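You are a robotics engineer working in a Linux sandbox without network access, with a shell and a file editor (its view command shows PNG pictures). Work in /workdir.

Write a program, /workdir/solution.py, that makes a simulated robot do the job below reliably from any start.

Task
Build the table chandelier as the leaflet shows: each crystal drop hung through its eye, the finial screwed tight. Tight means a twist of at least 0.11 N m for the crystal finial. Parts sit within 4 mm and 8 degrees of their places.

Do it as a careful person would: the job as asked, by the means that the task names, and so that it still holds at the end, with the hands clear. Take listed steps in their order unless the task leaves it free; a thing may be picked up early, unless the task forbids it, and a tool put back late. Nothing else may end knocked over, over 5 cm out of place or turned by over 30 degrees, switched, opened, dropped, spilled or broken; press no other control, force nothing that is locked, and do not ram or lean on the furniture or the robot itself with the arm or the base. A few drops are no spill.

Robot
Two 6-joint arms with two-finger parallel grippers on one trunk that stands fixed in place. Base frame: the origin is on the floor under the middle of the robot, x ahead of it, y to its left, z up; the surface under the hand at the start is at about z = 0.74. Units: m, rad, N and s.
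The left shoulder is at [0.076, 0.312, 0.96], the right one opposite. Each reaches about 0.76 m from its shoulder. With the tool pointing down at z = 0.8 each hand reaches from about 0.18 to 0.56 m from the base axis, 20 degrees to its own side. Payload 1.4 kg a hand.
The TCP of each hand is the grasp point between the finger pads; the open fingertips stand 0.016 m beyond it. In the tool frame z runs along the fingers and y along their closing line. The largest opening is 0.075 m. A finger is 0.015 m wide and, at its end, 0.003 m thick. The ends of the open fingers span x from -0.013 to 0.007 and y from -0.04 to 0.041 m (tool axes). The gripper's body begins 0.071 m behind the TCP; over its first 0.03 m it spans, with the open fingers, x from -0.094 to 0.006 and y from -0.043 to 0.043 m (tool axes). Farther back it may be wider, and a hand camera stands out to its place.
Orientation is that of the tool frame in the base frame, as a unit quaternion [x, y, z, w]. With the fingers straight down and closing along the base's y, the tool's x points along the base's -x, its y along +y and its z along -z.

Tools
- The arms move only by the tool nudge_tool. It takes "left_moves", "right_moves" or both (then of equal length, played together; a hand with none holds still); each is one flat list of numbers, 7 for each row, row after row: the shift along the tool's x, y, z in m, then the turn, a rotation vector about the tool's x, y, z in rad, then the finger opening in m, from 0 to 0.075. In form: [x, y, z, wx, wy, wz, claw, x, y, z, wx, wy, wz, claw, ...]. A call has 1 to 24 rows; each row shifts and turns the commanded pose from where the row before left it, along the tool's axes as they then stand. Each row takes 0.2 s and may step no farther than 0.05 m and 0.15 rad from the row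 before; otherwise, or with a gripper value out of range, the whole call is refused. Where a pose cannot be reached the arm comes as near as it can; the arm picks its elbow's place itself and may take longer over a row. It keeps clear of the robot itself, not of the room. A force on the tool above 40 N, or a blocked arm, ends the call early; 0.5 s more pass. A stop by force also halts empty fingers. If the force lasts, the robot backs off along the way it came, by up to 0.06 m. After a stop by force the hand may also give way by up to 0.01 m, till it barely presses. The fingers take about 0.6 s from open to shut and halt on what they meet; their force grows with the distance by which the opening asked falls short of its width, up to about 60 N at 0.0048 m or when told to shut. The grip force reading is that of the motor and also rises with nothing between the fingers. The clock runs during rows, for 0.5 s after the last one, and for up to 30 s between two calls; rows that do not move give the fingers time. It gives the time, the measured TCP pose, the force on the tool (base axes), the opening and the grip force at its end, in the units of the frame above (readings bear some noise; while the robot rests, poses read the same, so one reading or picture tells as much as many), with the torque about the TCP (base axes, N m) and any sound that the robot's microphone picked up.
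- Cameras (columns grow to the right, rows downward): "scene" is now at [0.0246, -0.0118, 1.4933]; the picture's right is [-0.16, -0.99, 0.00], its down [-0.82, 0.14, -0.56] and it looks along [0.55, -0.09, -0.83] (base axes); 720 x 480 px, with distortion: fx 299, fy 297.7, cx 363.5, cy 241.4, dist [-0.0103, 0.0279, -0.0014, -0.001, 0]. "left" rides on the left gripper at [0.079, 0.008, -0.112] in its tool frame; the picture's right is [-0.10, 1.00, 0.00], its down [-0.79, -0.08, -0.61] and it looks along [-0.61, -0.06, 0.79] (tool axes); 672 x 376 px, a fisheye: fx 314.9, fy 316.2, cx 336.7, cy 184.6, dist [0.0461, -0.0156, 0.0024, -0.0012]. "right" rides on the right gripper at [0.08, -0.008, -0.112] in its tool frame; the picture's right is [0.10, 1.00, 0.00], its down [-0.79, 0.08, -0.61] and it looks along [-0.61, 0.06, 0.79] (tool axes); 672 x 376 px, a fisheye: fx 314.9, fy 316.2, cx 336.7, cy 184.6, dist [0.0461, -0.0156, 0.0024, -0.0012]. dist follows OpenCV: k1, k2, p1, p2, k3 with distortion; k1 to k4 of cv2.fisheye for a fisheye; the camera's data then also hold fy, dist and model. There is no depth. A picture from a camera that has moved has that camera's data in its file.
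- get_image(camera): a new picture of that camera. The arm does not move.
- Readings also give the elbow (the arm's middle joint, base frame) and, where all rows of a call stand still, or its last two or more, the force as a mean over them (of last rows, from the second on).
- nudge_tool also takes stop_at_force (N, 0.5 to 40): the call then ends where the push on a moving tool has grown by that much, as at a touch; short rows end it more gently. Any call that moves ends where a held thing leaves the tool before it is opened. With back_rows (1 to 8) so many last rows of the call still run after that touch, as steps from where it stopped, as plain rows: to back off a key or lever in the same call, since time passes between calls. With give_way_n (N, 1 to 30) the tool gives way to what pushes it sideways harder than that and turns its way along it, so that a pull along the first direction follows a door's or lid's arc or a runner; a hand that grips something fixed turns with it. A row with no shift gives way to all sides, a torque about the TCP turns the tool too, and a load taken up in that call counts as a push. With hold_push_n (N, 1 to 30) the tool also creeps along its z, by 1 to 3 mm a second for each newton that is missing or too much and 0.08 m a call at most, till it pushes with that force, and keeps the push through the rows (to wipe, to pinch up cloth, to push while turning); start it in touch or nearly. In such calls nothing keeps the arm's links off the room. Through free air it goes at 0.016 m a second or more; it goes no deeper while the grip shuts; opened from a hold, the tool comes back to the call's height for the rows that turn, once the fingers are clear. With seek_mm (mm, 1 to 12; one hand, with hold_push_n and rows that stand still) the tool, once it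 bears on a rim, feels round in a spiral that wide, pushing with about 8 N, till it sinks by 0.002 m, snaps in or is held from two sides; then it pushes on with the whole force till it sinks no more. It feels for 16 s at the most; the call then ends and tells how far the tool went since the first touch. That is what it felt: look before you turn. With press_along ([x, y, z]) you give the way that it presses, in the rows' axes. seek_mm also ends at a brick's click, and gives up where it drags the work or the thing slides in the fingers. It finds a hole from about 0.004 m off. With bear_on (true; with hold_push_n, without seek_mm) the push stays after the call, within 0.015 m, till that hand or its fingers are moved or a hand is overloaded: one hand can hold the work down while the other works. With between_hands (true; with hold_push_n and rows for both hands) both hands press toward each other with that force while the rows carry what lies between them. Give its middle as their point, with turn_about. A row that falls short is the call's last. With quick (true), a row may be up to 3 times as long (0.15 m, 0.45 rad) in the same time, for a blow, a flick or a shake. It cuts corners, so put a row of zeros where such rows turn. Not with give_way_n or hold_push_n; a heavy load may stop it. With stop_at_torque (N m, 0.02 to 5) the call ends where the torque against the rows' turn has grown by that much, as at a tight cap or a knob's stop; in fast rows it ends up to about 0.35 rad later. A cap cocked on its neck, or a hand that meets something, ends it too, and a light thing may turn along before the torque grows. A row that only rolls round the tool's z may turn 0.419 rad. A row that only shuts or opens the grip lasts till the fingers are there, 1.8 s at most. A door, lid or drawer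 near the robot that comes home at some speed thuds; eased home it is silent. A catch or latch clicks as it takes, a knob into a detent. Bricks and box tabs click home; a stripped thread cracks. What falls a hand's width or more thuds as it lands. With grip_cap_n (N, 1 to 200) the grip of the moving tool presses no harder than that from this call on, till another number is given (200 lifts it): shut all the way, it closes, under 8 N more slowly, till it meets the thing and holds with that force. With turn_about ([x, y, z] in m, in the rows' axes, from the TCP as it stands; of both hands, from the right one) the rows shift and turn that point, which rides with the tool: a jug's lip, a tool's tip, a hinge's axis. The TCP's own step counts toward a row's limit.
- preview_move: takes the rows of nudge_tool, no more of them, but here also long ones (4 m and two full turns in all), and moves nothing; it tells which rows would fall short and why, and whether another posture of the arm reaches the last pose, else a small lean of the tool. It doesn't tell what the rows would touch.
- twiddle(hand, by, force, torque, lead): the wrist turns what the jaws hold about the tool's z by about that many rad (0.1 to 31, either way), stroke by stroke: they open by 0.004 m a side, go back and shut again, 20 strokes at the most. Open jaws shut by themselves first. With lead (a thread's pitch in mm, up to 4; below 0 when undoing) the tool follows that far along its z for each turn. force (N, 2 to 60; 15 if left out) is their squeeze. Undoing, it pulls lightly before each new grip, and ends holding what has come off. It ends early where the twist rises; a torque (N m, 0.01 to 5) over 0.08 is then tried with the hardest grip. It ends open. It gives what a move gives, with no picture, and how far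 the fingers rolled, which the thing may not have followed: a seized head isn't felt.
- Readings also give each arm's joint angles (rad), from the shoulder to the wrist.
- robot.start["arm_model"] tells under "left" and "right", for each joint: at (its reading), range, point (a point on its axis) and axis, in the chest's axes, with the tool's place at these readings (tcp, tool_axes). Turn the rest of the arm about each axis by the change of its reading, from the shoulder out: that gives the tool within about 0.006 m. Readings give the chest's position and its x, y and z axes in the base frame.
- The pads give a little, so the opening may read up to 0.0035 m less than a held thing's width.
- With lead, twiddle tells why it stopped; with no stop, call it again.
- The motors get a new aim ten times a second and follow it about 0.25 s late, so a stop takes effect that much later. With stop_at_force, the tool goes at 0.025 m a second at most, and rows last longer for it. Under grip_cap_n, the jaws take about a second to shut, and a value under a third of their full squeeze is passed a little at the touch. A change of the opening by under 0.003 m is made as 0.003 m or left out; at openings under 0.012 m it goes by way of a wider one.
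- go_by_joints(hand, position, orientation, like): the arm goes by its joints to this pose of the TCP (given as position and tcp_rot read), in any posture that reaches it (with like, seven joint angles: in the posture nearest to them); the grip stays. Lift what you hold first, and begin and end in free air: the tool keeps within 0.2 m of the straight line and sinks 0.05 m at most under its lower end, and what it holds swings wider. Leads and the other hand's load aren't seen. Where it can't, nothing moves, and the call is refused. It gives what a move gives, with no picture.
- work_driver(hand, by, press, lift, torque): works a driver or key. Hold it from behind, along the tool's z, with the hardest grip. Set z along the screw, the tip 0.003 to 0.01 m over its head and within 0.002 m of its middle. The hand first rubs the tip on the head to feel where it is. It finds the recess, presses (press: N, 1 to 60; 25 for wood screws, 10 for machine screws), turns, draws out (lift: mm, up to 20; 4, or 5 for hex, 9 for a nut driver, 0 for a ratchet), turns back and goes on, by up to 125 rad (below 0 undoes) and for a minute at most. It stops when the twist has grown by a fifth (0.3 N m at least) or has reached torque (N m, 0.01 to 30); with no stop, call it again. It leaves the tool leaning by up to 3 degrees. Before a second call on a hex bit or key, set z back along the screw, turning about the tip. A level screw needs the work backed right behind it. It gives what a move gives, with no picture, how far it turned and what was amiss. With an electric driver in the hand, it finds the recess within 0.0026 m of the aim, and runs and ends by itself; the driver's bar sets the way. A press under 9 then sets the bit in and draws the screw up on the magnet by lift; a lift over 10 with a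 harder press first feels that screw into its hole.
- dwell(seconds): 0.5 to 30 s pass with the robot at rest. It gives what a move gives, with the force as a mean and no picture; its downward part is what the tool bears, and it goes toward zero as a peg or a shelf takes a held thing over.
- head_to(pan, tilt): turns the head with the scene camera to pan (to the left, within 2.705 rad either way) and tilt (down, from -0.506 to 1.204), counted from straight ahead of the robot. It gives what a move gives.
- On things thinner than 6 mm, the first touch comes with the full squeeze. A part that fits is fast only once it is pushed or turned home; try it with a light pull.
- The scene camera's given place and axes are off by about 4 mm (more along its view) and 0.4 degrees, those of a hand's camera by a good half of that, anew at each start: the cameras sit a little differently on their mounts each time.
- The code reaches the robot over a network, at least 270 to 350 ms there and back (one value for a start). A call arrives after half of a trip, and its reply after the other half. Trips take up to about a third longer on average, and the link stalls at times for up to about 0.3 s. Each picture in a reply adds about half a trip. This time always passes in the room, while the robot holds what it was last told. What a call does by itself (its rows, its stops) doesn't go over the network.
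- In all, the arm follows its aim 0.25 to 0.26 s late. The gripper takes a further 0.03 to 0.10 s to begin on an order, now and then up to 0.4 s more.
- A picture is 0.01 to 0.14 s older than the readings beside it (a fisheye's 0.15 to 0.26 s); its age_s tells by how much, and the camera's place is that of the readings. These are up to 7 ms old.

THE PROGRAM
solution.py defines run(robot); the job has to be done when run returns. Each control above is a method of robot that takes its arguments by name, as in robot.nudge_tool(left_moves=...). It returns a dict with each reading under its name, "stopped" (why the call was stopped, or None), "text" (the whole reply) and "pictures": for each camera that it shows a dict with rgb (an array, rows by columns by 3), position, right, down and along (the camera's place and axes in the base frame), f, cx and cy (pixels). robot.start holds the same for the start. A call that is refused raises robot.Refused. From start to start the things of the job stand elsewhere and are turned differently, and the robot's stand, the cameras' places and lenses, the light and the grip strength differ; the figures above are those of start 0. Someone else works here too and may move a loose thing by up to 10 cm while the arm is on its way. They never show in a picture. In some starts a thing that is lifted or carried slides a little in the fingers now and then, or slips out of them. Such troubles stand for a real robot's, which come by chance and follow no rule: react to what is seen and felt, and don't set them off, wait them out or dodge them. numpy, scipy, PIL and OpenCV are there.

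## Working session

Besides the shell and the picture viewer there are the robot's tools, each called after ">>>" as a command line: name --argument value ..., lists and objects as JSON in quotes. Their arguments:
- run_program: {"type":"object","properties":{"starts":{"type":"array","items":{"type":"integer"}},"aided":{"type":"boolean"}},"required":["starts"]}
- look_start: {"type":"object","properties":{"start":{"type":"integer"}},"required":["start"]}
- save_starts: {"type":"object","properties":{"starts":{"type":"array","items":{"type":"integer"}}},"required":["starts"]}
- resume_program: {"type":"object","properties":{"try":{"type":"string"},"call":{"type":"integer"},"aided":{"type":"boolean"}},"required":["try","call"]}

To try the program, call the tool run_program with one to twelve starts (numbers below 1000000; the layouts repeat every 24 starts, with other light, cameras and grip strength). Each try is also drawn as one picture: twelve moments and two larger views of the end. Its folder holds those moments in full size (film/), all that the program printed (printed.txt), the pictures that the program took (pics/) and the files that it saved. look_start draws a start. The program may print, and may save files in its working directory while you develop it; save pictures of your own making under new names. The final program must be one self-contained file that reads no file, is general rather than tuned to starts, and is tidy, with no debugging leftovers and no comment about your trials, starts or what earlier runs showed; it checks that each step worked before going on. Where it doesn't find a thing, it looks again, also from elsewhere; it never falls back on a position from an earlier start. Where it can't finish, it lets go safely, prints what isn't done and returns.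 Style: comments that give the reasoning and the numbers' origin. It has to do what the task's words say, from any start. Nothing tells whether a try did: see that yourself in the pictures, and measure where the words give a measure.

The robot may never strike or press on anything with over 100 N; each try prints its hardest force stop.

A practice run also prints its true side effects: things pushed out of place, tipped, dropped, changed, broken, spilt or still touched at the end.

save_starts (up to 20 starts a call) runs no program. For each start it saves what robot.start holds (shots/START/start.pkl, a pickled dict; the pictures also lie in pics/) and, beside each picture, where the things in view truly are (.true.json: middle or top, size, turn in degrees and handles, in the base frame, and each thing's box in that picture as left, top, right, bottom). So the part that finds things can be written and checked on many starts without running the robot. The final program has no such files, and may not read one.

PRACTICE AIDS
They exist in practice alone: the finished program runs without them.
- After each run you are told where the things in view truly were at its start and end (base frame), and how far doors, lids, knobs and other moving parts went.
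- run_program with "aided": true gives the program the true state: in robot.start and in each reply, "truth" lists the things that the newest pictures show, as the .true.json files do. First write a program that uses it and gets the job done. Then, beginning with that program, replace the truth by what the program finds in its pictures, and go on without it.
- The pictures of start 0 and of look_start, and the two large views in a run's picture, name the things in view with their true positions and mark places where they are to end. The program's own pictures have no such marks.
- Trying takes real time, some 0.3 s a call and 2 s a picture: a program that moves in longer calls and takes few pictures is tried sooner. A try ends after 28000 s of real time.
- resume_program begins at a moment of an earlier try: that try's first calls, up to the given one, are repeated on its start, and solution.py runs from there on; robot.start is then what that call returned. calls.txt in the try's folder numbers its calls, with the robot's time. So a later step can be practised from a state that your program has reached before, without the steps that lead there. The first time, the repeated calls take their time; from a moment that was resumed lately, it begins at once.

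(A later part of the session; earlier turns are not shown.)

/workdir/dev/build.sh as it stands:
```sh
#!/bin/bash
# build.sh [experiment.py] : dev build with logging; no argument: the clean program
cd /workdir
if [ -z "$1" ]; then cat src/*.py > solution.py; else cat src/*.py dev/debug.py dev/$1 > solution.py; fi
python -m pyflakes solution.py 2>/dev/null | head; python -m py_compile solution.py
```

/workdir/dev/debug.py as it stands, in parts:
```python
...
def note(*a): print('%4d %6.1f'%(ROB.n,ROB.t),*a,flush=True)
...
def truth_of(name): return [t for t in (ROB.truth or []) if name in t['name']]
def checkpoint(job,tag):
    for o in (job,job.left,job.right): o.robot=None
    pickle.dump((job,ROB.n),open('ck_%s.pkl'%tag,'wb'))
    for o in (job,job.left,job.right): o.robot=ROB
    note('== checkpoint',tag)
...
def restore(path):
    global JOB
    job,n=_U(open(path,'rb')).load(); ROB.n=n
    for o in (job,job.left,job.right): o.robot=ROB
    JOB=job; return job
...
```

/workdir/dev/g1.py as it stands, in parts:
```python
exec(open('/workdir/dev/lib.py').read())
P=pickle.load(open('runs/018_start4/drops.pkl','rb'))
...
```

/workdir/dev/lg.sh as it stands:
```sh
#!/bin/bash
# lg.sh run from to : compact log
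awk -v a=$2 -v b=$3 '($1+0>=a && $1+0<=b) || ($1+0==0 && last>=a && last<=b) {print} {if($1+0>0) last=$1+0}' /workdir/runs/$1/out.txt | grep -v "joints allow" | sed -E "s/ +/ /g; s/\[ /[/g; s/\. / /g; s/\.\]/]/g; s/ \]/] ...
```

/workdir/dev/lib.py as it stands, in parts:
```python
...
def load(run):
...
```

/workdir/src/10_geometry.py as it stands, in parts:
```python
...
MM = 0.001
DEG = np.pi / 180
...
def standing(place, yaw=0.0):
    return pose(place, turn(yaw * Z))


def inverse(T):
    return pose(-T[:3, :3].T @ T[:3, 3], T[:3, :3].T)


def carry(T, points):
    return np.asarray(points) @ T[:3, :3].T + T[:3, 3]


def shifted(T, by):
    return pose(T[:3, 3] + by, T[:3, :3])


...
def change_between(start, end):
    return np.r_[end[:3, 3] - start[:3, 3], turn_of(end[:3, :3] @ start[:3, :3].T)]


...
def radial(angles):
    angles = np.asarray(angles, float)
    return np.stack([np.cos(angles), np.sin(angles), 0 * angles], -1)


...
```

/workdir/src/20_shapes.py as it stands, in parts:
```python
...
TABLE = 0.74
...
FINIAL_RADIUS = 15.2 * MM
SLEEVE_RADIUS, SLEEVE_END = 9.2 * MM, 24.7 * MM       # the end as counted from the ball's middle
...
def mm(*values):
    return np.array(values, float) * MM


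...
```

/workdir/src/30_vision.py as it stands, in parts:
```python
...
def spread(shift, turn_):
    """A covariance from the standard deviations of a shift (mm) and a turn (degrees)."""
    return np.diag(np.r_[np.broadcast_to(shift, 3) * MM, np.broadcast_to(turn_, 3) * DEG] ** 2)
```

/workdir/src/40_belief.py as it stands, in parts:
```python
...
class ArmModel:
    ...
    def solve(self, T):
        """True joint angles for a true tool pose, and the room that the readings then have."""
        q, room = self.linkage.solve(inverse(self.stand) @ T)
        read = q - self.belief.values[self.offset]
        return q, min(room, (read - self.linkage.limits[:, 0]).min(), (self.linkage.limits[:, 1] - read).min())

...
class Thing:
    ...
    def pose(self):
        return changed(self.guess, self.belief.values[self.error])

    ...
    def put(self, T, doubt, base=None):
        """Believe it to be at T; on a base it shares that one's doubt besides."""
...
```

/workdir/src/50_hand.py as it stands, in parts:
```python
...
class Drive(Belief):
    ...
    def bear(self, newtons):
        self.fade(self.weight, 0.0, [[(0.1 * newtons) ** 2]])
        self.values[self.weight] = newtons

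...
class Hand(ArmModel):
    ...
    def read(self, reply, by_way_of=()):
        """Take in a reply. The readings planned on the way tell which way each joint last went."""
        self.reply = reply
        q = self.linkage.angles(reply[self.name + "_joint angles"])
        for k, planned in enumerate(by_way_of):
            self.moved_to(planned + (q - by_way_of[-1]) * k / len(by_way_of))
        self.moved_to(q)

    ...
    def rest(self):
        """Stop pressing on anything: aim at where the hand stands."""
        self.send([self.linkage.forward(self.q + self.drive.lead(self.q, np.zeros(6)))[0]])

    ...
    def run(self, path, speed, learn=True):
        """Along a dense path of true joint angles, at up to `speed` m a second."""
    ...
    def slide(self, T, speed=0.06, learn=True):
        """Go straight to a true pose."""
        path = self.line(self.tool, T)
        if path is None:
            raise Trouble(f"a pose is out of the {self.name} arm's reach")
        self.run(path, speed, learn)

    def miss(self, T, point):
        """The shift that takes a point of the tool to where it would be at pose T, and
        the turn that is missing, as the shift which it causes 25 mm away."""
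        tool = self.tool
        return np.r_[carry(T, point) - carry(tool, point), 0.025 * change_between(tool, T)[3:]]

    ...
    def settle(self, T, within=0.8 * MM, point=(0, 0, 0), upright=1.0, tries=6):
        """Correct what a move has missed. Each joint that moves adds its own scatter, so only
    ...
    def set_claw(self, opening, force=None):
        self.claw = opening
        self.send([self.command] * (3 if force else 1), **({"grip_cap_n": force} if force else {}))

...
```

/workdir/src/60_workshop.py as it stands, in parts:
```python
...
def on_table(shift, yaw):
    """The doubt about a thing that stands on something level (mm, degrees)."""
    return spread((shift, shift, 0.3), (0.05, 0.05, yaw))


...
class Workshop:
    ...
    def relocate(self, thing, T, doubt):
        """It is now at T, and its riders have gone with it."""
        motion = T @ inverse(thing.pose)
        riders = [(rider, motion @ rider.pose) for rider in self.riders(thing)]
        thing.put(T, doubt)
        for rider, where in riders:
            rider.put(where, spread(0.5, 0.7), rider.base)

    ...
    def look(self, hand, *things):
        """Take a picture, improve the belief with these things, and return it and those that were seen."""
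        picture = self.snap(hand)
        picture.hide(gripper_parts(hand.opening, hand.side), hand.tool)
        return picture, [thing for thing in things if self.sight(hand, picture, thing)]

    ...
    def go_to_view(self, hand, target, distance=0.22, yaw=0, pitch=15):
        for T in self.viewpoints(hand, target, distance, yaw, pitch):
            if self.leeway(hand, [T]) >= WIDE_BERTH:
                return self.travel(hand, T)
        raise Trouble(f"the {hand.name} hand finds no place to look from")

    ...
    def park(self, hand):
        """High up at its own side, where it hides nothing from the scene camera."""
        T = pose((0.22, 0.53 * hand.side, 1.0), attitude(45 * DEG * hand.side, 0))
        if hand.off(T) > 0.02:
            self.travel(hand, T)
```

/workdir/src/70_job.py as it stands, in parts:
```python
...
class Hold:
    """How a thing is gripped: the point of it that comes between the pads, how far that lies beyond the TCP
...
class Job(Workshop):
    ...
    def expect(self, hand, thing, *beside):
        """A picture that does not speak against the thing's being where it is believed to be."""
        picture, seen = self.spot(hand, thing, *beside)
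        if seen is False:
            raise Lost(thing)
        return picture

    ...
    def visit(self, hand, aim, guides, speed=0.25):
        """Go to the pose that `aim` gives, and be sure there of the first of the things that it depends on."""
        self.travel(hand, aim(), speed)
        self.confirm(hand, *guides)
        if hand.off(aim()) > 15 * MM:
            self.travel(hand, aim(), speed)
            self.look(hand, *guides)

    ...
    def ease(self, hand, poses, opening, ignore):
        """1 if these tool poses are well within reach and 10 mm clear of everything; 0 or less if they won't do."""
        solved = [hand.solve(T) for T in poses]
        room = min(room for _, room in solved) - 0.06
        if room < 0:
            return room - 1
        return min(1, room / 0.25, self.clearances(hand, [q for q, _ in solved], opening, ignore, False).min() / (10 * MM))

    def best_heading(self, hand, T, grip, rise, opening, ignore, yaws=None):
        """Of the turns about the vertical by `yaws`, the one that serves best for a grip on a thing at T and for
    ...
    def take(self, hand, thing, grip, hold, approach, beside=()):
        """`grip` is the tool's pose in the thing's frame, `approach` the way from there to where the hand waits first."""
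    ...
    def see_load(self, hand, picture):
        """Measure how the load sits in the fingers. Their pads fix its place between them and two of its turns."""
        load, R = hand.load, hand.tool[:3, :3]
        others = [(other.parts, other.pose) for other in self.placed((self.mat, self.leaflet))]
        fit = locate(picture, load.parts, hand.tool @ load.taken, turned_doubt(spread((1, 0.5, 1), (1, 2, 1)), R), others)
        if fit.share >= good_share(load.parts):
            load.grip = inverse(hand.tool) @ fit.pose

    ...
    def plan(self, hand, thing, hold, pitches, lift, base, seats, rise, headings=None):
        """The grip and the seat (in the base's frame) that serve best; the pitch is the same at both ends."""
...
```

>>> resume_program --try "020_start8" --call 340 --aided true

```text
start 8: the program ran to its end; ended at 1051 s after 122 calls; force stops 0; side effects: none; picture: runs/021_start8/film.png
truly, at the start (base frame, m): chandelier foot middle [0.468, 0.005, 0.835], turned -15.0 degrees; large star middle [0.503, -0.228, 0.759], turned -26.0 degrees; crystal spacer middle [0.447, -0.343, 0.775], turned -71.0 degrees; small star middle [0.374, -0.254, 0.759], turned -26.0 degrees; clear crystal drop middle [0.589, 0.294, 0.804], turned -114.0 degrees; clear crystal drop middle [0.571, 0.253, 0.804], turned -114.0 degrees; clear crystal drop middle [0.553, 0.213, 0.804], turned -114.0 degrees; clear crystal drop middle [0.535, 0.173, 0.804], turned -114.0 degrees; pink crystal drop middle [0.521, 0.324, 0.796], turned -114.0 degrees; pink crystal drop middle [0.503, 0.284, 0.796], turned -114.0 degrees; pink crystal drop middle [0.485, 0.244, 0.796], turned -114.0 degrees; pink crystal drop middle [0.467, 0.204, 0.796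], turned -114.0 degrees; purple crystal drop middle [0.452, 0.355, 0.788], turned -114.0 degrees; purple crystal drop middle [0.434, 0.315, 0.788], turned -114.0 degrees; purple crystal drop middle [0.416, 0.275, 0.788], turned -114.0 degrees; purple crystal drop middle [0.398, 0.235, 0.788], turned -114.0 degrees
truly, at the end (base frame, m): chandelier foot middle [0.316, -0.037, 0.835], turned -34.0 degrees; large star middle [0.316, -0.037, 0.844], turned -32.0 degrees; crystal spacer middle [0.316, -0.036, 0.878], turned -19.0 degrees; small star middle [0.316, -0.037, 0.912], turned -31.0 degrees; clear crystal drop middle [0.276, -0.102, 0.816], turned -174.0 degrees; clear crystal drop middle [0.381, -0.077, 0.816], turned -156.0 degrees; clear crystal drop middle [0.251, 0.002, 0.816], turned -157.0 degrees; clear crystal drop middle [0.355, 0.027, 0.816], turned -138.0 degrees; pink crystal drop middle [0.368, -0.024, 0.824], turned -103.0 degrees; pink crystal drop middle [0.264, -0.05, 0.824], turned 177.0 degrees; pink crystal drop middle [0.329, -0.09, 0.824], turned 180.0 degrees; pink crystal drop middle [0.303, 0.015, 0.824], turned -166.0 degrees; purple crystal drop middle [0.297, -0.069, 0.9], turned 153.0 degrees; purple crystal drop middle [0.335, -0.004, 0.9], turned 163.0 degrees; purple crystal drop middle [0.349, -0.057, 0.9], turned -152.0 degrees; purple crystal drop middle [0.284, -0.018, 0.9], turned -155.0 degrees
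END ok calls 462 pics 34 t 1050.8 cpu 11
```

View /workdir/runs/021_start8/film.png

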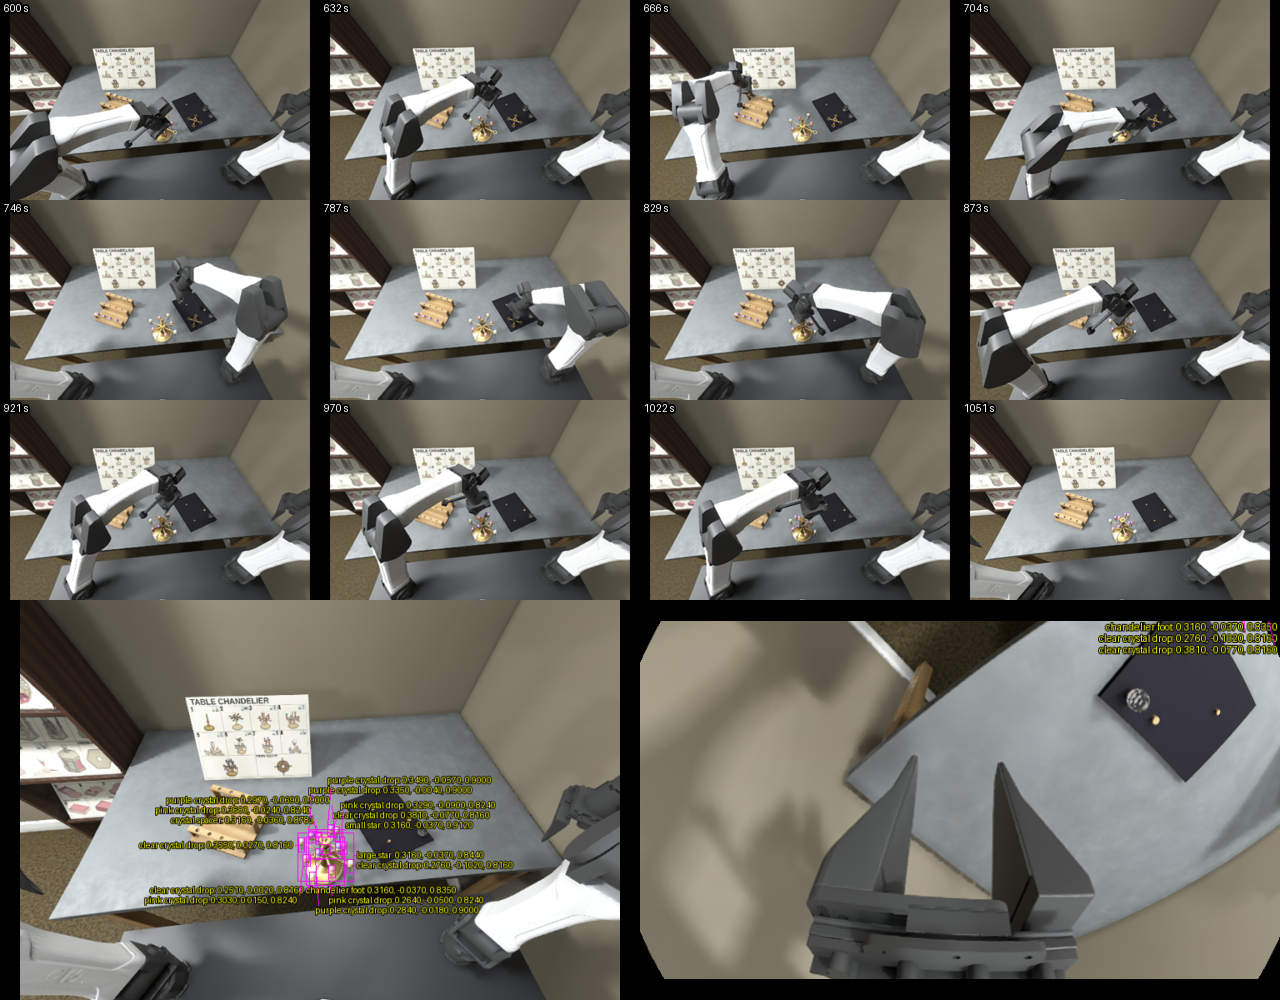

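```bash
cd /workdir; grep checkpoint runs/021_start8/out.txt; grep " see " runs/021_start8/out.txt | awk '{print $4,$5,$6,$7,$8}' | tr '\n' ';' | sed 's/_left//g; s/_right//g; s/ sd//g' | cut -c1-2600
```

```text
 370  840.2 == checkpoint e
 392  887.3 == checkpoint purple0
 414  935.7 == checkpoint purple1
 438  989.0 == checkpoint purple2
 460 1040.7 == checkpoint purple3
 462 1050.8 == checkpoint f
343 small star 0.73 156/214;345 small star 0.77 161/241;350 see_load 0.83 158/240;353 foot 0.79 11/20;353 large star 0.86 24/40;355 foot 1.00 10/39;355 large star 1.00 33/57;355 see_load 0.84 152/201;368 large star 1.00 33/47;368 foot 0.80 4/11;368 small star 0.92 155/169;373 rack 0.94 432/602;373 purple drop 1.00 34/34;375 purple drop 0.92 36/39;379 see_load 0.75 40/71;382 foot 0.25 2/27;382 small star 0.84 117/139;384 foot 0.64 7/22;384 small star 0.80 101/135;384 see_load 0.82 47/75;392 small star 0.82 94/135;392 foot 0.71 10/22;392 purple drop 0.93 27/29;395 rack 0.95 399/605;395 purple drop 1.00 34/34;398 purple drop 0.90 35/39;401 see_load 0.88 45/70;404 foot 0.00 0/10;404 small star 0.84 98/197;406 foot 0.00 0/32;406 small star 0.77 110/191;406 see_load 0.87 54/88;414 small star 0.73 85/176;414 foot 0.00 0/19;414 purple drop 0.85 28/33;417 rack 0.88 381/599;417 purple drop 1.00 34/34;420 purple drop 0.97 38/39;424 see_load 0.80 43/71;427 foot 0.55 6/20;427 small star 0.77 72/93;429 foot 0.62 10/25;429 small star 0.72 65/93;429 see_load 0.87 48/66;438 small star 0.78 68/90;438 foot 0.70 7/23;438 purple drop 0.97 28/29;442 rack 0.92 376/590;442 purple drop 0.94 32/34;445 purple drop 0.90 35/39;448 see_load 0.76 44/81;451 foot 0.00 0/8;451 small star 0.69 59/127;453 foot 0.00 0/0;453 small star 0.70 63/95;453 see_load 0.86 54/87;460 small star 0.67 42/85;460 foot 0.00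 0/26;460 purple drop 0.97 31/32;
```

```bash
cd /workdir; cat > dev/x8.py <<'E'
def experiment(robot):
    j=restore('/workdir/runs/021_start8/ck_f.pkl'); hand=j.right; f=j.finial
    f.put(standing(carry(j.mat.pose,mm(-100,-70,35))),on_table(4,0.01))
    for v in ((0.2,0,15),(0.17,45,15)):
        j.go_to_view(hand,f.place,*v); j.look(hand,j.mat,f)
    H=Hold(0,3*MM,2*FINIAL_RADIUS,7*MM,30,0.4); height=178.5*MM+SLEEVE_END
    grip,seat=j.plan(hand,f,H,(0,),40*MM,j.foot,[pose(height*Z)],35*MM)
    j.take(hand,f,grip,H,45*MM*Z); hand.slide(shifted(hand.tool,35*MM*Z)); j.see_load(hand,j.look(hand)[0])
    goal=lambda h: shifted(j.foot.pose@seat@inverse(hand.load.grip),h*Z); tip=carry(hand.load.grip,-SLEEVE_END*Z); guides=[j.small_star,j.foot]
    j.visit(hand,lambda:goal(35*MM),guides,0.15)
    hand.settle(goal(19*MM),1.5*MM,tip,upright=0.3); j.see_load(hand,j.expect(hand,*guides))
    hand.settle(goal(15*MM),0.8*MM,tip,upright=0.3); j.look(hand,*guides)
    checkpoint(j,'g')
    for h in (8,4,0,-5):
        hand.slide(goal(h*MM),0.01,learn=False); robot.get_image(camera='right')
        note('H',h,-hand.miss(goal(0),tip)[:3]*1e3,hand.reply['right_wrist_force'],truth_of('finial'))
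    checkpoint(j,'h')
    for k in range(3):
        r=robot.twiddle(hand='right',by=12,force=15,torque=0.15,lead=1.0); hand.read(r); print(r['text'])
        robot.get_image(camera='right'); note('TW',-hand.miss(goal(0),tip)[:3]*1e3,truth_of('finial'),truth_of('foot'))
E
dev/build.sh x8.py
```

```text
(no output)
```

>>> resume_program --try "021_start8" --call 462 --aided true

```text
start 8: the program ran to its end; ended at 1059 s after 4 calls; force stops 0; side effects: none; picture: runs/022_start8/film.png
truly, at the start (base frame, m): chandelier foot middle [0.468, 0.005, 0.835], turned -15.0 degrees; large star middle [0.503, -0.228, 0.759], turned -26.0 degrees; crystal spacer middle [0.447, -0.343, 0.775], turned -71.0 degrees; small star middle [0.374, -0.254, 0.759], turned -26.0 degrees; clear crystal drop middle [0.589, 0.294, 0.804], turned -114.0 degrees; clear crystal drop middle [0.571, 0.253, 0.804], turned -114.0 degrees; clear crystal drop middle [0.553, 0.213, 0.804], turned -114.0 degrees; clear crystal drop middle [0.535, 0.173, 0.804], turned -114.0 degrees; pink crystal drop middle [0.521, 0.324, 0.796], turned -114.0 degrees; pink crystal drop middle [0.503, 0.284, 0.796], turned -114.0 degrees; pink crystal drop middle [0.485, 0.244, 0.796], turned -114.0 degrees; pink crystal drop middle [0.467, 0.204, 0.796], turned -114.0 degrees; purple crystal drop middle [0.452, 0.355, 0.788], turned -114.0 degrees; purple crystal drop middle [0.434, 0.315, 0.788], turned -114.0 degrees; purple crystal drop middle [0.416, 0.275, 0.788], turned -114.0 degrees; purple crystal drop middle [0.398, 0.235, 0.788], turned -114.0 degrees
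truly, at the end (base frame, m): chandelier foot middle [0.316, -0.037, 0.835], turned -34.0 degrees; large star middle [0.316, -0.037, 0.844], turned -32.0 degrees; crystal spacer middle [0.316, -0.036, 0.878], turned -17.0 degrees; small star middle [0.316, -0.037, 0.912], turned -30.0 degrees; clear crystal drop middle [0.276, -0.102, 0.816], turned -174.0 degrees; clear crystal drop middle [0.381, -0.077, 0.816], turned -156.0 degrees; clear crystal drop middle [0.251, 0.002, 0.816], turned -157.0 degrees; clear crystal drop middle [0.355, 0.027, 0.816], turned -138.0 degrees; pink crystal drop middle [0.368, -0.024, 0.824], turned -103.0 degrees; pink crystal drop middle [0.264, -0.05, 0.824], turned 177.0 degrees; pink crystal drop middle [0.329, -0.09, 0.824], turned 180.0 degrees; pink crystal drop middle [0.303, 0.015, 0.824], turned -166.0 degrees; purple crystal drop middle [0.297, -0.07, 0.9], turned 153.0 degrees; purple crystal drop middle [0.335, -0.003, 0.9], turned 164.0 degrees; purple crystal drop middle [0.349, -0.056, 0.9], turned -153.0 degrees; purple crystal drop middle [0.284, -0.018, 0.9], turned -154.0 degrees
END Trouble('the right hand cannot take the finial to its place') calls 466 pics 2 t 1058.2 cpu 1
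```

```bash
cd /workdir; cat >> dev/lib.py <<'E'
class _U(pickle.Unpickler):
    def find_class(s,m,n): return globals()[n] if n in globals() and isinstance(globals()[n],type) and not m.startswith(('numpy','scipy')) else super().find_class(m,n)
def ck(run,tag): return _U(open(f'/workdir/runs/{run}/ck_{tag}.pkl','rb')).load()[0]
E
cat > /tmp/t.py <<'E'
exec(open('/workdir/dev/lib.py').read())
j=ck('021_start8','f'); hand=j.right; f=j.finial
f.put(standing(carry(j.mat.pose,mm(-100,-70,35))),on_table(4,0.01))
H=Hold(0,3*MM,2*FINIAL_RADIUS,7*MM,30,0.4); height=178.5*MM+SLEEVE_END
for p in (0,5,10,15,20):
    g=H.grip(p*DEG); T=j.foot.pose@pose(height*Z)
    b=j.best_heading(hand,T,g,35*MM,H.opening,[f])
    print(p,j.best_heading(hand,f.pose,g,40*MM,H.opening,[f])[0],b[0],[ (hand.solve(shifted(b[1]@g,h*Z))[0].round(2),round(hand.solve(shifted(b[1]@g,h*Z))[1],2)) for h in (0,0.035)])
print(hand.linkage.limits,hand.belief.values[hand.offset])
E
python /tmp/t.py; dev/lg.sh 022_start8 0 500 | head
```

```text
0 1.0 -0.10061170114897355 [(array([ 0.89,  0.4 ,  1.48,  1.26,  1.56, -1.46]), np.float64(0.23)), (array([ 0.89,  0.4 ,  1.34,  1.4 ,  1.56, -1.46]), np.float64(0.09))]
5 1.0 0.27474795431493804 [(array([ 0.78,  0.49,  1.35,  1.22,  1.56, -0.01]), np.float64(0.27)), (array([ 0.77,  0.5 ,  1.2 ,  1.37,  1.56, -0.01]), np.float64(0.13))]
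10 1.0 0.7778983492816904 [(array([ 0.78,  0.4 ,  1.47,  1.1 ,  1.56, -0.01]), np.float64(0.39)), (array([ 0.77,  0.4 ,  1.33,  1.24,  1.56, -0.01]), np.float64(0.25))]
15 1.0 1.0 [(array([ 0.77,  0.31,  1.59,  0.98,  1.56, -0.01]), np.float64(0.52)), (array([ 0.77,  0.31,  1.46,  1.12,  1.56, -0.01]), np.float64(0.38))]
20 1.0 1.0 [(array([ 0.77,  0.23,  1.71,  0.86,  1.56, -0.01]), np.float64(0.64)), (array([ 0.77,  0.23,  1.57,  1.  ,  1.56, -0.01]), np.float64(0.5))]
[[-2.58  3.02]
 [-1.54  2.06]
 [ 0.03  3.05]
 [-1.54  1.54]
 [ 0.03  3.11]
 [-2.06  2.06]] [-0.01  0.    0.   -0.04 -0.02 -0.02]
 463 1054.0 mv r 11 at [378 -362 847] [-12 15] err [0.6 0.5 -2.3] [0.4 0 -0.1] w 0.00
 464 1054.0 see 464_right mat 1.00 185/287 sd [1.1 0.9 0.9] d [0 -0.4 -0.3] [-0.2 0.1 0.1]
 464 1054.0 see 464_right finial 0.92 59/64 sd [4.8 4.4 0.6] d [1.4 2.6 0.1] [0 0 0.1]
 465 1058.2 mv r 6 at [376 -369 847] [33 15] err [-0.1 0.3 -1.2] [0 0.3 0.1] w 0.00
 466 1058.2 see 466_right mat 0.97 186/261 sd [1.1 0.9 0.9] d [0 -0.9 -0.6] [-0.1 0.1 -0.1]
 466 1058.2 see 466_right finial 0.86 54/63 sd [0.9 0.6 0.6] d [-0.2 0.3 0.2] [0 0 0]
Traceback (most recent call last):
 File "solution.py", line 1649, in run
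 try: experiment(ROB)
 ~~~~~~~~~~^^^^^
```

```bash
cd /workdir; sed -i 's/\[pose(height\*Z)\],35\*MM)/[pose(height*Z)],20*MM)/; s/lambda:goal(35\*MM)/lambda:goal(28*MM)/' dev/x8.py; dev/build.sh x8.py
```

```text
(no output)
```

>>> resume_program --try "021_start8" --call 462 --aided true

```text
start 8: the program ran to its end; ended at 1237 s after 36 calls; force stops 0; side effects: cd small is still touched; cd finial is still touched; cd short2 is still touched; picture: runs/023_start8/film.png
truly, at the start (base frame, m): chandelier foot middle [0.468, 0.005, 0.835], turned -15.0 degrees; large star middle [0.503, -0.228, 0.759], turned -26.0 degrees; crystal spacer middle [0.447, -0.343, 0.775], turned -71.0 degrees; small star middle [0.374, -0.254, 0.759], turned -26.0 degrees; clear crystal drop middle [0.589, 0.294, 0.804], turned -114.0 degrees; clear crystal drop middle [0.571, 0.253, 0.804], turned -114.0 degrees; clear crystal drop middle [0.553, 0.213, 0.804], turned -114.0 degrees; clear crystal drop middle [0.535, 0.173, 0.804], turned -114.0 degrees; pink crystal drop middle [0.521, 0.324, 0.796], turned -114.0 degrees; pink crystal drop middle [0.503, 0.284, 0.796], turned -114.0 degrees; pink crystal drop middle [0.485, 0.244, 0.796], turned -114.0 degrees; pink crystal drop middle [0.467, 0.204, 0.796], turned -114.0 degrees; purple crystal drop middle [0.452, 0.355, 0.788], turned -114.0 degrees; purple crystal drop middle [0.434, 0.315, 0.788], turned -114.0 degrees; purple crystal drop middle [0.416, 0.275, 0.788], turned -114.0 degrees; purple crystal drop middle [0.398, 0.235, 0.788], turned -114.0 degrees
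truly, at the end (base frame, m): chandelier foot middle [0.316, -0.037, 0.835], turned -34.0 degrees; large star middle [0.316, -0.037, 0.844], turned -31.0 degrees; crystal spacer middle [0.317, -0.037, 0.878], turned -16.0 degrees; small star middle [0.316, -0.037, 0.913], turned -33.0 degrees; clear crystal drop middle [0.277, -0.102, 0.816], turned -174.0 degrees; clear crystal drop middle [0.381, -0.077, 0.816], turned -156.0 degrees; clear crystal drop middle [0.252, 0.002, 0.816], turned -157.0 degrees; clear crystal drop middle [0.355, 0.027, 0.816], turned -138.0 degrees; pink crystal drop middle [0.368, -0.024, 0.824], turned -103.0 degrees; pink crystal drop middle [0.264, -0.05, 0.824], turned 177.0 degrees; pink crystal drop middle [0.329, -0.09, 0.824], turned -180.0 degrees; pink crystal drop middle [0.303, 0.015, 0.824], turned -166.0 degrees; purple crystal drop middle [0.295, -0.069, 0.9], turned 163.0 degrees; purple crystal drop middle [0.336, -0.004, 0.902], turned 160.0 degrees; purple crystal drop middle [0.348, -0.057, 0.9], turned -128.0 degrees; purple crystal drop middle [0.284, -0.017, 0.904], turned -161.0 degrees
END ok calls 498 pics 15 t 1236.4 cpu 3
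```

```bash
cd /workdir; W=420 dev/lg.sh 023_start8 468 600 | grep -v "^left_\|^chest\|^head\|^truth\|right_elbow"
```

```text
 468 1063.5 mv r 7 at [389 -368 822] [-12 -0] err [0.4 0.1 0] [-0.1 0 -0.2] w 0.00
 469 1063.5 see 469_right finial 0.91 58/64 sd [1 0.8 0.7] d [-0.5 1.4 -0.3] [0.1 0.1 0.1]
 470 1067.0 mv r 7 at [389 -368 777] [-12 -0] err [0.3 -0.4 0.5] [0 0 -0.1] w 0.00
 471 1067.0 see 471_right finial 0.80 68/85 sd [0.8 0.5 0.7] d [-0.2 -1.1 0.3] [-0.1 0 -0.1]
 472 1069.7 claw r (0, 30) -> 0.0281 26.3
 473 1072.4 mv r 6 at [389 -368 812] [-12 -0] err [0.6 -0.3 -1.1] [0 0.2 -0] w 0.40
 474 1072.4 see 474_right see_load 0.86 48/87 sd [1 0.5 1] d [-0.2 0.2 0.2] [-0.8 1.4 0.1]
 475 1078.2 mv r 15 at [396 -311 972] [15 -0] err [-4.5 -0.1 -3.3] [-0.1 1.2 0.1] w 0.40
 476 1082.5 mv r 14 at [384 -175 974] [77 0] err [-1.1 -1 0.6] [-0.1 0 -0.2] w 0.39
 477 1086.7 mv r 14 at [320 -40 975] [135 1] err [0 -1 -0.8] [-0.1 -0.1 0] w 0.39
 478 1086.7 see 478_right foot 0.75 18/32 sd [1.2 1.3 0.8] d [2.4 0.6 0.7] [0.1 -0.3 -0.1]
 478 1086.7 see 478_right small star 0.55 31/56 sd [0.7 0.8 0.8] d [0.1 0.7 0.7] [0.2 -0.2 0.4]
 478 1086.7 see 478_right small star 0.77 41/53 sd [3.1 3.1 0.8] d [0.4 0.2 1] [0 -0.1 1.2]
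 479 1089.4 mv r 2 at [320 -40 966] [135 1] err [-0.1 -0.2 -1.8] [0 0 -0] w 0.39
 480 1089.4 see 480_right foot 0.71 17/33 sd [0.7 0.9 0.6] d [-0.1 -0.8 -0.1] [-0.1 0 -0]
 480 1089.4 see 480_right small star 0.75 42/56 sd [0.5 0.6 0.7] d [-0.1 -0.6 0.4] [0 0 -0.1]
 480 1089.4 see 480_right see_load 0.81 46/87 sd [0.8 0.8 1] d [0.1 0.6 -0] [-0.7 -0.5 0.1]
 481 1091.9 mv r 2 at [320 -41 962] [135 1] err [0.8 0.1 1.5] [0.3 -0.2 0.2] w 0.39
 482 1093.8 mv r 2 at [321 -41 962] [134 1] err [0.3 -0.4 1.7] [0.1 -0.3 -0.1] w 0.38
 483 1095.6 mv r 2 at [321 -41 962] [134 1] err [0 0.1 1.6] [0.1 -0.3 0.1] w 0.37
 484 1095.6 see 484_right small star 0.69 37/54 sd [0.5 0.5 0.6] d [0.3 0.3 0.4] [0.1 -0.1 0.1]
 484 1095.6 see 484_right foot 0.81 21/34 sd [0.6 0.7 0.5] d [0.6 -0.1 0.1] [0 -0.1 -0]
 484 1095.6 == checkpoint g
 485 1099.5 mv r 9 at [320 -41 955] [135 1] err [0.7 0.4 -0.6] [0.1 -0.4 -0.1] w 0.37
 486 1099.5 H 8 [0.9 0.4 7.4] [0.1, 0.0, -0.5] []
 487 1102.3 mv r 4 at [320 -41 951] [135 1] err [1.4 0.8 2.9] [0.3 -0.4 -0] w 0.37
 488 1102.3 H 4 [1.6 1 6.9] [2.1, 3.2, 4.3] []
 489 1105.7 mv r 7 at [320 -41 947] [135 1] err [1 1.1 6.6] [0.4 -0.5 0] w 0.37
 490 1105.7 H 0 [1.3 1.3 6.6] [2.8, 5.2, 6.7] []
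 491 1109.7 mv r 10 at [320 -41 942] [135 1] err [1.1 0.7 11] [0.5 -0.7 0] w 0.37
 492 1109.7 H -5 [1.4 0.9 6] [1.7, 3.4, 8.0] []
 492 1109.7 == checkpoint h
 493 1142.3 ! twiddle the arm has no room for the strokes fingers rolled: 3.368 | strokes: 5 | stopped: the arm has no room for the strokes
t: 1142.3
right_position: [0.3206, -0.043, 0.9432]
right_tcp_rot: [0.634, 0.773, -0.015, -0.004]
right_wrist_force: [4.4, 3.7, 0.4]
right_torque: [-0.12, 0.11, 0.06]
right_gripper_width: 0.0275
right_gripper_force: 11.4
right_joint angles: [0.67, 0.309, 0.0, 1.611, 1.253, 1.569, 2.046]
fingers rolled: 3.368
strokes: 5
stopped: the arm has no room for the strokes
 494 1142.3 TW [0 1.6 -4.3] [] [{'name': 'chandelier foot', 'centre': [0.316, -0.037, 0.835], 'size': [0.12, 0.12, 0.191], 'yaw': -34.0, 'tilt': 0, 'foot_top_z': [0.74, 0.931]}]
 495 1206.3 ! twiddle None fingers rolled: 0.052 | strokes: 3
t: 1206.3
right_position: [0.3202, -0.0408, 0.9177]
right_tcp_rot: [0.637, 0.77, -0.007, -0.013]
right_wrist_force: [0.1, -0.9, 0.6]
right_mean force: [0.05, 0.27, 1.06]
right_torque: [0.02, 0.02, 0.03]
right_gripper_width: 0.0748
right_gripper_force: 0.0
right_joint angles: [0.667, 0.319, 0.0, 1.705, 1.138, 1.55, 2.051]
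fingers rolled: 0.052
strokes: 3
 496 1206.3 TW [-0.2 4.1 -29.4] [] [{'name': 'chandelier foot', 'centre': [0.316, -0.037, 0.835], 'size': [0.12, 0.12, 0.191], 'yaw': -34.0, 'tilt': 0, 'foot_top_z': [0.74, 0.931]}]
 497 1236.4 ! twiddle the arm has no room for the strokes fingers rolled: 0.052 | strokes: 3 | stopped: the arm has no room for the strokes
t: 1236.4
right_position: [0.3202, -0.0394, 0.9172]
right_tcp_rot: [0.637, 0.77, -0.019, -0.02]
right_wrist_force: [4.4, 2.7, 3.4]
right_torque: [-0.05, -0.11, 0.02]
right_gripper_width: 0.0267
right_gripper_force: 12.5
right_joint angles: [0.665, 0.344, 0.0, 1.674, 1.168, 1.539, 2.046]
fingers rolled: 0.052
strokes: 3
stopped: the arm has no room for the strokes
 498 1236.4 TW [-1 5.3 -30] [] [{'name': 'chandelier foot', 'centre': [0.316, -0.037, 0.835], 'size': [0.12, 0.12, 0.191], 'yaw': -34.0, 'tilt': 0, 'foot_top_z': [0.74, 0.931]}]
```

```bash
cd /workdir; cat > dev/x8.py <<'E'
def experiment(robot):
    j=restore('/workdir/runs/023_start8/ck_h.pkl'); hand=j.right; f=j.finial
    height=178.5*MM+SLEEVE_END; H=hand.load.hold; grip=H.grip(0)
    def at(yaw,h): return standing(carry(j.foot.pose,(height+h)*Z),yaw*DEG)@grip
    def wind(a,b,h,speed=0.2):
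        path=np.array([hand.solve(at(y,h))[0] for y in np.linspace(a,b,20)]); hand.run(path,speed,learn=False)
        d=change_between(at(b,0),hand.tool); return d
    hand.drive.bear(0); h=6.5*MM
    for k in range(14):
        out=[]
        for a in (135,80,25):
            d=wind(a,a-55,h-4*MM); out.append('%.1f %.2f tq %.2f'%(d[2]*1e3,d[5]*10,hand.reply['right_torque'][2]))
        hand.rest(); hand.set_claw(H.opening)
        f.put(j.foot.pose@pose((height+h)*Z),spread((0.3,0.3,1.5),0.01),j.foot); hand.load=None
        wind(-30,135,h,0.3); j.look(hand,j.small_star,f)
        h=(f.place-j.foot.place)[2]-height
        note('STROKE',k,out,'h %.1f'%(h*1e3),[(t['centre'],t['yaw'],t['tilt']) for t in truth_of('finial')+truth_of('foot')])
        hand.settle(at(135,h),1.5*MM); hand.set_claw(0,6); checkpoint(j,'s%d'%k)
E
dev/build.sh x8.py
```

```text
(no output)
```

>>> resume_program --try "023_start8" --call 492 --aided true

```text
start 8: the program ran to its end; ended at 1462 s after 127 calls; force stops 0; side effects: cd finial is still touched; picture: runs/024_start8/film.png
truly, at the start (base frame, m): chandelier foot middle [0.468, 0.005, 0.835], turned -15.0 degrees; large star middle [0.503, -0.228, 0.759], turned -26.0 degrees; crystal spacer middle [0.447, -0.343, 0.775], turned -71.0 degrees; small star middle [0.374, -0.254, 0.759], turned -26.0 degrees; clear crystal drop middle [0.589, 0.294, 0.804], turned -114.0 degrees; clear crystal drop middle [0.571, 0.253, 0.804], turned -114.0 degrees; clear crystal drop middle [0.553, 0.213, 0.804], turned -114.0 degrees; clear crystal drop middle [0.535, 0.173, 0.804], turned -114.0 degrees; pink crystal drop middle [0.521, 0.324, 0.796], turned -114.0 degrees; pink crystal drop middle [0.503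, 0.284, 0.796], turned -114.0 degrees; pink crystal drop middle [0.485, 0.244, 0.796], turned -114.0 degrees; pink crystal drop middle [0.467, 0.204, 0.796], turned -114.0 degrees; purple crystal drop middle [0.452, 0.355, 0.788], turned -114.0 degrees; purple crystal drop middle [0.434, 0.315, 0.788], turned -114.0 degrees; purple crystal drop middle [0.416, 0.275, 0.788], turned -114.0 degrees; purple crystal drop middle [0.398, 0.235, 0.788], turned -114.0 degrees
truly, at the end (base frame, m): chandelier foot middle [0.316, -0.037, 0.835], turned -35.0 degrees; large star middle [0.316, -0.037, 0.844], turned -32.0 degrees; crystal spacer middle [0.317, -0.037, 0.878], turned -18.0 degrees; small star middle [0.316, -0.037, 0.912], turned -31.0 degrees; clear crystal drop middle [0.276, -0.102, 0.816], turned -174.0 degrees; clear crystal drop middle [0.381, -0.077, 0.816], turned -156.0 degrees; clear crystal drop middle [0.252, 0.003, 0.816], turned -157.0 degrees; clear crystal drop middle [0.356, 0.027, 0.816], turned -138.0 degrees; pink crystal drop middle [0.368, -0.024, 0.824], turned -103.0 degrees; pink crystal drop middle [0.264, -0.049, 0.824], turned 177.0 degrees; pink crystal drop middle [0.329, -0.09, 0.824], turned 180.0 degrees; pink crystal drop middle [0.304, 0.015, 0.824], turned -167.0 degrees; purple crystal drop middle [0.297, -0.069, 0.9], turned 153.0 degrees; purple crystal drop middle [0.335, -0.004, 0.9], turned 163.0 degrees; purple crystal drop middle [0.349, -0.057, 0.9], turned -154.0 degrees; purple crystal drop middle [0.284, -0.018, 0.9], turned -154.0 degrees
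END ok calls 619 pics 14 t 1461.5 cpu 4
```

```bash
cd /workdir; grep "STROKE\|!\|claw r (0,\|Error\|Trouble" runs/024_start8/out.txt | cut -c1-260
```

```text
 500 1131.8 STROKE 0 ['7.0 0.03 tq 0.06', '6.6 0.03 tq -0.01', '6.5 0.07 tq 0.00'] h 6.1 [([0.316, -0.037, 0.835], -34.0, 0)]
 501 1135.0   claw r (0, 6) -> 0.0294 4.0
 509 1156.6 STROKE 1 ['6.0 0.03 tq -0.04', '5.1 0.05 tq 0.01', '4.8 0.06 tq 0.03'] h 5.1 [([0.316, -0.037, 0.835], -34.0, 0)]
 510 1159.9   claw r (0, 6) -> 0.0286 7.3
 518 1181.6 STROKE 2 ['4.9 0.01 tq 0.04', '4.0 0.05 tq 0.03', '4.0 0.06 tq 0.04'] h 4.9 [([0.316, -0.037, 0.835], -34.0, 0)]
 519 1185.2   claw r (0, 6) -> 0.0289 7.0
 527 1206.8 STROKE 3 ['4.0 0.04 tq -0.01', '4.1 0.02 tq 0.05', '3.3 0.06 tq 0.04'] h 3.7 [([0.316, -0.037, 0.835], -34.0, 0)]
 528 1209.9   claw r (0, 6) -> 0.0292 5.7
 536 1231.7 STROKE 4 ['3.3 0.08 tq 0.02', '2.6 0.06 tq 0.02', '2.7 0.06 tq 0.00'] h 4.2 [([0.316, -0.037, 0.835], -34.0, 0)]
 537 1234.8   claw r (0, 6) -> 0.0289 4.8
 545 1256.4 STROKE 5 ['3.1 0.03 tq 0.04', '2.5 0.04 tq -0.04', '2.2 0.07 tq 0.03'] h 3.3 [([0.316, -0.037, 0.835], -34.0, 0)]
 546 1260.1   claw r (0, 6) -> 0.0294 7.1
 554 1281.7 STROKE 6 ['3.2 0.02 tq 0.00', '1.9 0.04 tq 0.04', '2.1 0.05 tq 0.02'] h 3.3 [([0.316, -0.037, 0.835], -34.0, 0)]
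 555 1285.5   claw r (0, 6) -> 0.0284 6.2
 563 1307.2 STROKE 7 ['2.7 0.07 tq 0.07', '2.5 0.03 tq -0.02', '2.5 0.07 tq 0.00'] h 2.7 [([0.316, -0.037, 0.835], -34.0, 0)]
 564 1310.3   claw r (0, 6) -> 0.0294 6.2
 572 1331.9 STROKE 8 ['2.7 0.06 tq 0.03', '1.7 0.05 tq -0.02', '1.4 0.11 tq 0.01'] h 1.8 [([0.316, -0.037, 0.835], -34.0, 0)]
 573 1335.2   claw r (0, 6) -> 0.0286 7.1
 581 1357.1 STROKE 9 ['1.7 0.05 tq -0.01', '0.8 0.06 tq -0.03', '0.3 0.05 tq -0.01'] h 0.6 [([0.316, -0.037, 0.835], -34.0, 0)]
 582 1360.2   claw r (0, 6) -> 0.0294 6.4
 590 1381.8 STROKE 10 ['0.4 0.06 tq 0.05', '-0.5 0.06 tq 0.00', '-0.5 0.06 tq 0.02'] h 1.3 [([0.316, -0.037, 0.835], -34.0, 0)]
 592 1387.0   claw r (0, 6) -> 0.0286 9.7
 600 1408.7 STROKE 11 ['-0.2 0.05 tq 0.03', '-0.3 0.05 tq 0.00', '-1.6 0.07 tq -0.02'] h -0.1 [([0.316, -0.037, 0.835], -34.0, 0)]
 601 1411.8   claw r (0, 6) -> 0.0294 4.5
 609 1433.4 STROKE 12 ['-0.1 0.08 tq 0.02', '-0.4 0.07 tq 0.00', '-1.0 0.09 tq -0.01'] h -0.4 [([0.316, -0.037, 0.835], -34.0, 0)]
 610 1436.5   claw r (0, 6) -> 0.0292 4.6
 618 1458.1 STROKE 13 ['-1.8 0.14 tq 0.05', '-3.5 0.16 tq 0.09', '-4.9 0.17 tq 0.09'] h -0.3 [([0.316, -0.037, 0.835], -35.0, 0)]
 619 1461.5   claw r (0, 6) -> 0.0284 6.4
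```

```bash
cd /workdir; cat > dev/x8.py <<'E'
def experiment(robot):
    j=restore('/workdir/runs/024_start8/ck_s13.pkl'); hand=j.right; f=j.finial
    height=178.5*MM+SLEEVE_END; H=Hold(0,3*MM,2*FINIAL_RADIUS,7*MM,30,0.4); grip=H.grip(0)
    def at(yaw,h): return standing(carry(j.foot.pose,(height+h)*Z),yaw*DEG)@grip
    def wind(a,b,h,speed=0.05):
        path=np.array([hand.solve(at(y,h))[0] for y in np.linspace(a,b,20)]); hand.run(path,speed,learn=False)
        d=change_between(at(b,0),hand.tool); return d
    a=135
    for force in (0,6,10,15,25,50):
        hand.rest(); hand.set_claw(H.opening); out=[]
        if a<40: wind(a,135,0,0.3); a=135
        wind(a,a-5,0); a-=5
        if force: hand.set_claw(0,force)
        for s in (2,2,4,8,15):
            d=wind(a,a-s,0); a-=s; out.append('%.2f/%.2f'%(d[5]*10,hand.reply['right_torque'][2]))
        robot.get_image(camera='right')
        note('STROKE',force,hand.reply['right_gripper_force'],out,'z %.1f'%(d[2]*1e3),[(t['name'][:5],t['centre'],t['yaw'],t['tilt']) for t in truth_of('finial')+truth_of('foot')+truth_of('small')])
    hand.rest(); hand.set_claw(H.opening); hand.slide(shifted(hand.tool,20*MM*Z)); j.park(hand)
E
dev/build.sh x8.py
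```

```text
(no output)
```

>>> resume_program --try "024_start8" --call 619 --aided true

```text
start 8: the program ran to its end; ended at 1587 s after 63 calls; force stops 0; side effects: none; picture: runs/025_start8/film.png
truly, at the start (base frame, m): chandelier foot middle [0.468, 0.005, 0.835], turned -15.0 degrees; large star middle [0.503, -0.228, 0.759], turned -26.0 degrees; crystal spacer middle [0.447, -0.343, 0.775], turned -71.0 degrees; small star middle [0.374, -0.254, 0.759], turned -26.0 degrees; clear crystal drop middle [0.589, 0.294, 0.804], turned -114.0 degrees; clear crystal drop middle [0.571, 0.253, 0.804], turned -114.0 degrees; clear crystal drop middle [0.553, 0.213, 0.804], turned -114.0 degrees; clear crystal drop middle [0.535, 0.173, 0.804], turned -114.0 degrees; pink crystal drop middle [0.521, 0.324, 0.796], turned -114.0 degrees; pink crystal drop middle [0.503, 0.284, 0.796], turned -114.0 degrees; pink crystal drop middle [0.485, 0.244, 0.796], turned -114.0 degrees; pink crystal drop middle [0.467, 0.204, 0.796], turned -114.0 degrees; purple crystal drop middle [0.452, 0.355, 0.788], turned -114.0 degrees; purple crystal drop middle [0.434, 0.315, 0.788], turned -114.0 degrees; purple crystal drop middle [0.416, 0.275, 0.788], turned -114.0 degrees; purple crystal drop middle [0.398, 0.235, 0.788], turned -114.0 degrees
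truly, at the end (base frame, m): chandelier foot middle [0.315, -0.036, 0.835], turned -86.0 degrees; large star middle [0.315, -0.036, 0.844], turned -83.0 degrees; crystal spacer middle [0.316, -0.037, 0.878], turned -69.0 degrees; small star middle [0.315, -0.036, 0.912], turned -83.0 degrees; clear crystal drop middle [0.239, -0.046, 0.816], turned 132.0 degrees; clear crystal drop middle [0.325, -0.112, 0.816], turned 150.0 degrees; clear crystal drop middle [0.305, 0.039, 0.816], turned 152.0 degrees; clear crystal drop middle [0.39, -0.027, 0.816], turned 169.0 degrees; pink crystal drop middle [0.357, -0.069, 0.824], turned -155.0 degrees; pink crystal drop middle [0.273, -0.004, 0.824], turned 125.0 degrees; pink crystal drop middle [0.282, -0.08, 0.824], turned 127.0 degrees; pink crystal drop middle [0.348, 0.006, 0.824], turned 142.0 degrees; purple crystal drop middle [0.278, -0.042, 0.9], turned 101.0 degrees; purple crystal drop middle [0.353, -0.031, 0.9], turned 111.0 degrees; purple crystal drop middle [0.32, -0.075, 0.9], turned 153.0 degrees; purple crystal drop middle [0.31, 0.001, 0.9], turned 154.0 degrees
END Trouble('the right hand finds no free way') calls 682 pics 6 t 1587.2 cpu 2
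```

```bash
cd /workdir; grep "STROKE\|!\|Error\|Trouble" runs/025_start8/out.txt | cut -c1-260
```

```text
 628 1478.5 STROKE 0 0.1 ['0.08/0.03', '0.06/0.00', '0.07/0.02', '0.07/0.02', '0.11/0.02'] z -0.3 [('chand', [0.316, -0.037, 0.835], -35.0, 0), ('small', [0.316, -0.037, 0.912], -31.0, 0)]
 638 1498.2 STROKE 6 3.4 ['0.30/0.17', '0.31/0.14', '0.22/0.15', '0.23/0.11', '0.15/0.07'] z -1.6 [('cryst', [0.316, -0.037, 0.94], 47.0, 0), ('chand', [0.316, -0.037, 0.835], -35.0, 0), ('small', [0.316, -0.037, 0.912], -31.0, 0)]
 648 1518.2 STROKE 10 6.8 ['0.30/0.18', '0.37/0.17', '0.42/0.20', '0.30/0.12', '0.14/0.05'] z -1.4 [('cryst', [0.316, -0.037, 0.94], 44.0, 0), ('chand', [0.316, -0.037, 0.835], -35.0, 0), ('small', [0.316, -0.037, 0.912], -31.0, 0)]
 659 1543.4 STROKE 15 11.8 ['0.28/0.16', '0.39/0.21', '0.37/0.20', '0.40/0.21', '0.24/0.10'] z -0.8 [('chand', [0.316, -0.037, 0.835], -35.0, 0), ('small', [0.316, -0.037, 0.912], -32.0, 0)]
 669 1563.0 STROKE 25 21.6 ['0.26/0.17', '0.42/0.26', '0.48/0.28', '0.41/0.22', '0.43/0.23'] z -0.8 [('cryst', [0.314, -0.038, 0.94], 15.0, 0), ('chand', [0.314, -0.038, 0.835], -59.0, 0), ('small', [0.314, -0.038, 0.912], -56.0, 0)]
 679 1582.1 STROKE 50 55.0 ['0.18/0.14', '0.42/0.29', '0.33/0.24', '0.30/0.20', '0.49/0.27'] z -1.5 [('cryst', [0.315, -0.036, 0.94], -14.0, 0), ('chand', [0.315, -0.036, 0.835], -86.0, 0), ('small', [0.315, -0.036, 0.912], -83.0, 0)]
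    raise Trouble(f"the {hand.name} hand finds no free way")
<run_path>.Trouble: the right hand finds no free way
```

```bash
cd /workdir; cat > /tmp/t.py <<'E'
exec(open('/workdir/dev/lib.py').read())
j=ck('021_start8','f'); hand=j.right; f=j.finial
H=Hold(0,7*MM,2*FINIAL_RADIUS,7*MM,30,0.4); height=178.5*MM+SLEEVE_END
for r in (0.36,0.41,0.45,0.48,0.52):
    j.relocate(j.foot,standing(hand.linkage.base*[1,1,0]+r*radial(45*DEG)+TABLE*Z,0),on_table(1,1)); out=[]
    for p in (5,10,15,20,25,30,40):
        g=H.grip(p*DEG); T=j.foot.pose@pose(height*Z)
        e=j.best_heading(hand,shifted(T,6.5*MM*Z),g,28*MM,H.opening,[f])[0]
        ok=[y for y in range(-120,121,10) if j.ease(hand,[standing(T[:3,3]+h*Z,(45+y)*DEG)@g for h in (0,7*MM)],H.opening,[f])>0.15]
        out.append('%d: %.2f %s'%(p,e,(ok[0],ok[-1]) if ok else None))
    print(r,' | '.join(out))
E
python /tmp/t.py
```

```text
0.36 5: 0.29 (-110, 110) | 10: 0.78 (-110, 110) | 15: 1.00 (-100, 100) | 20: 1.00 (-100, 90) | 25: 1.00 (-90, 90) | 30: 1.00 (-90, 90) | 40: 1.00 (-80, 80)
0.41 5: -1.08 (-90, 90) | 10: 0.34 (-80, 80) | 15: 0.93 (-80, 80) | 20: 1.00 (-80, 80) | 25: 1.00 (-80, 80) | 30: 1.00 (-80, 80) | 40: 1.00 (-80, 80)
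0.45 5: -1.46 None | 10: -1.12 (-20, 20) | 15: 0.43 (-60, 60) | 20: 1.00 (-70, 70) | 25: 1.00 (-70, 70) | 30: 1.00 (-70, 70) | 40: 1.00 (-70, 70)
0.48 5: -1.67 None | 10: -1.52 None | 15: -1.37 (-20, 20) | 20: 0.69 (-50, 50) | 25: 1.00 (-60, 60) | 30: 1.00 (-60, 60) | 40: 1.00 (-70, 70)
0.52 5: -1.98 None | 10: -1.81 None | 15: -1.65 None | 20: -1.48 None | 25: -1.07 (-30, 30) | 30: 1.00 (-40, 40) | 40: 1.00 (-60, 60)
```

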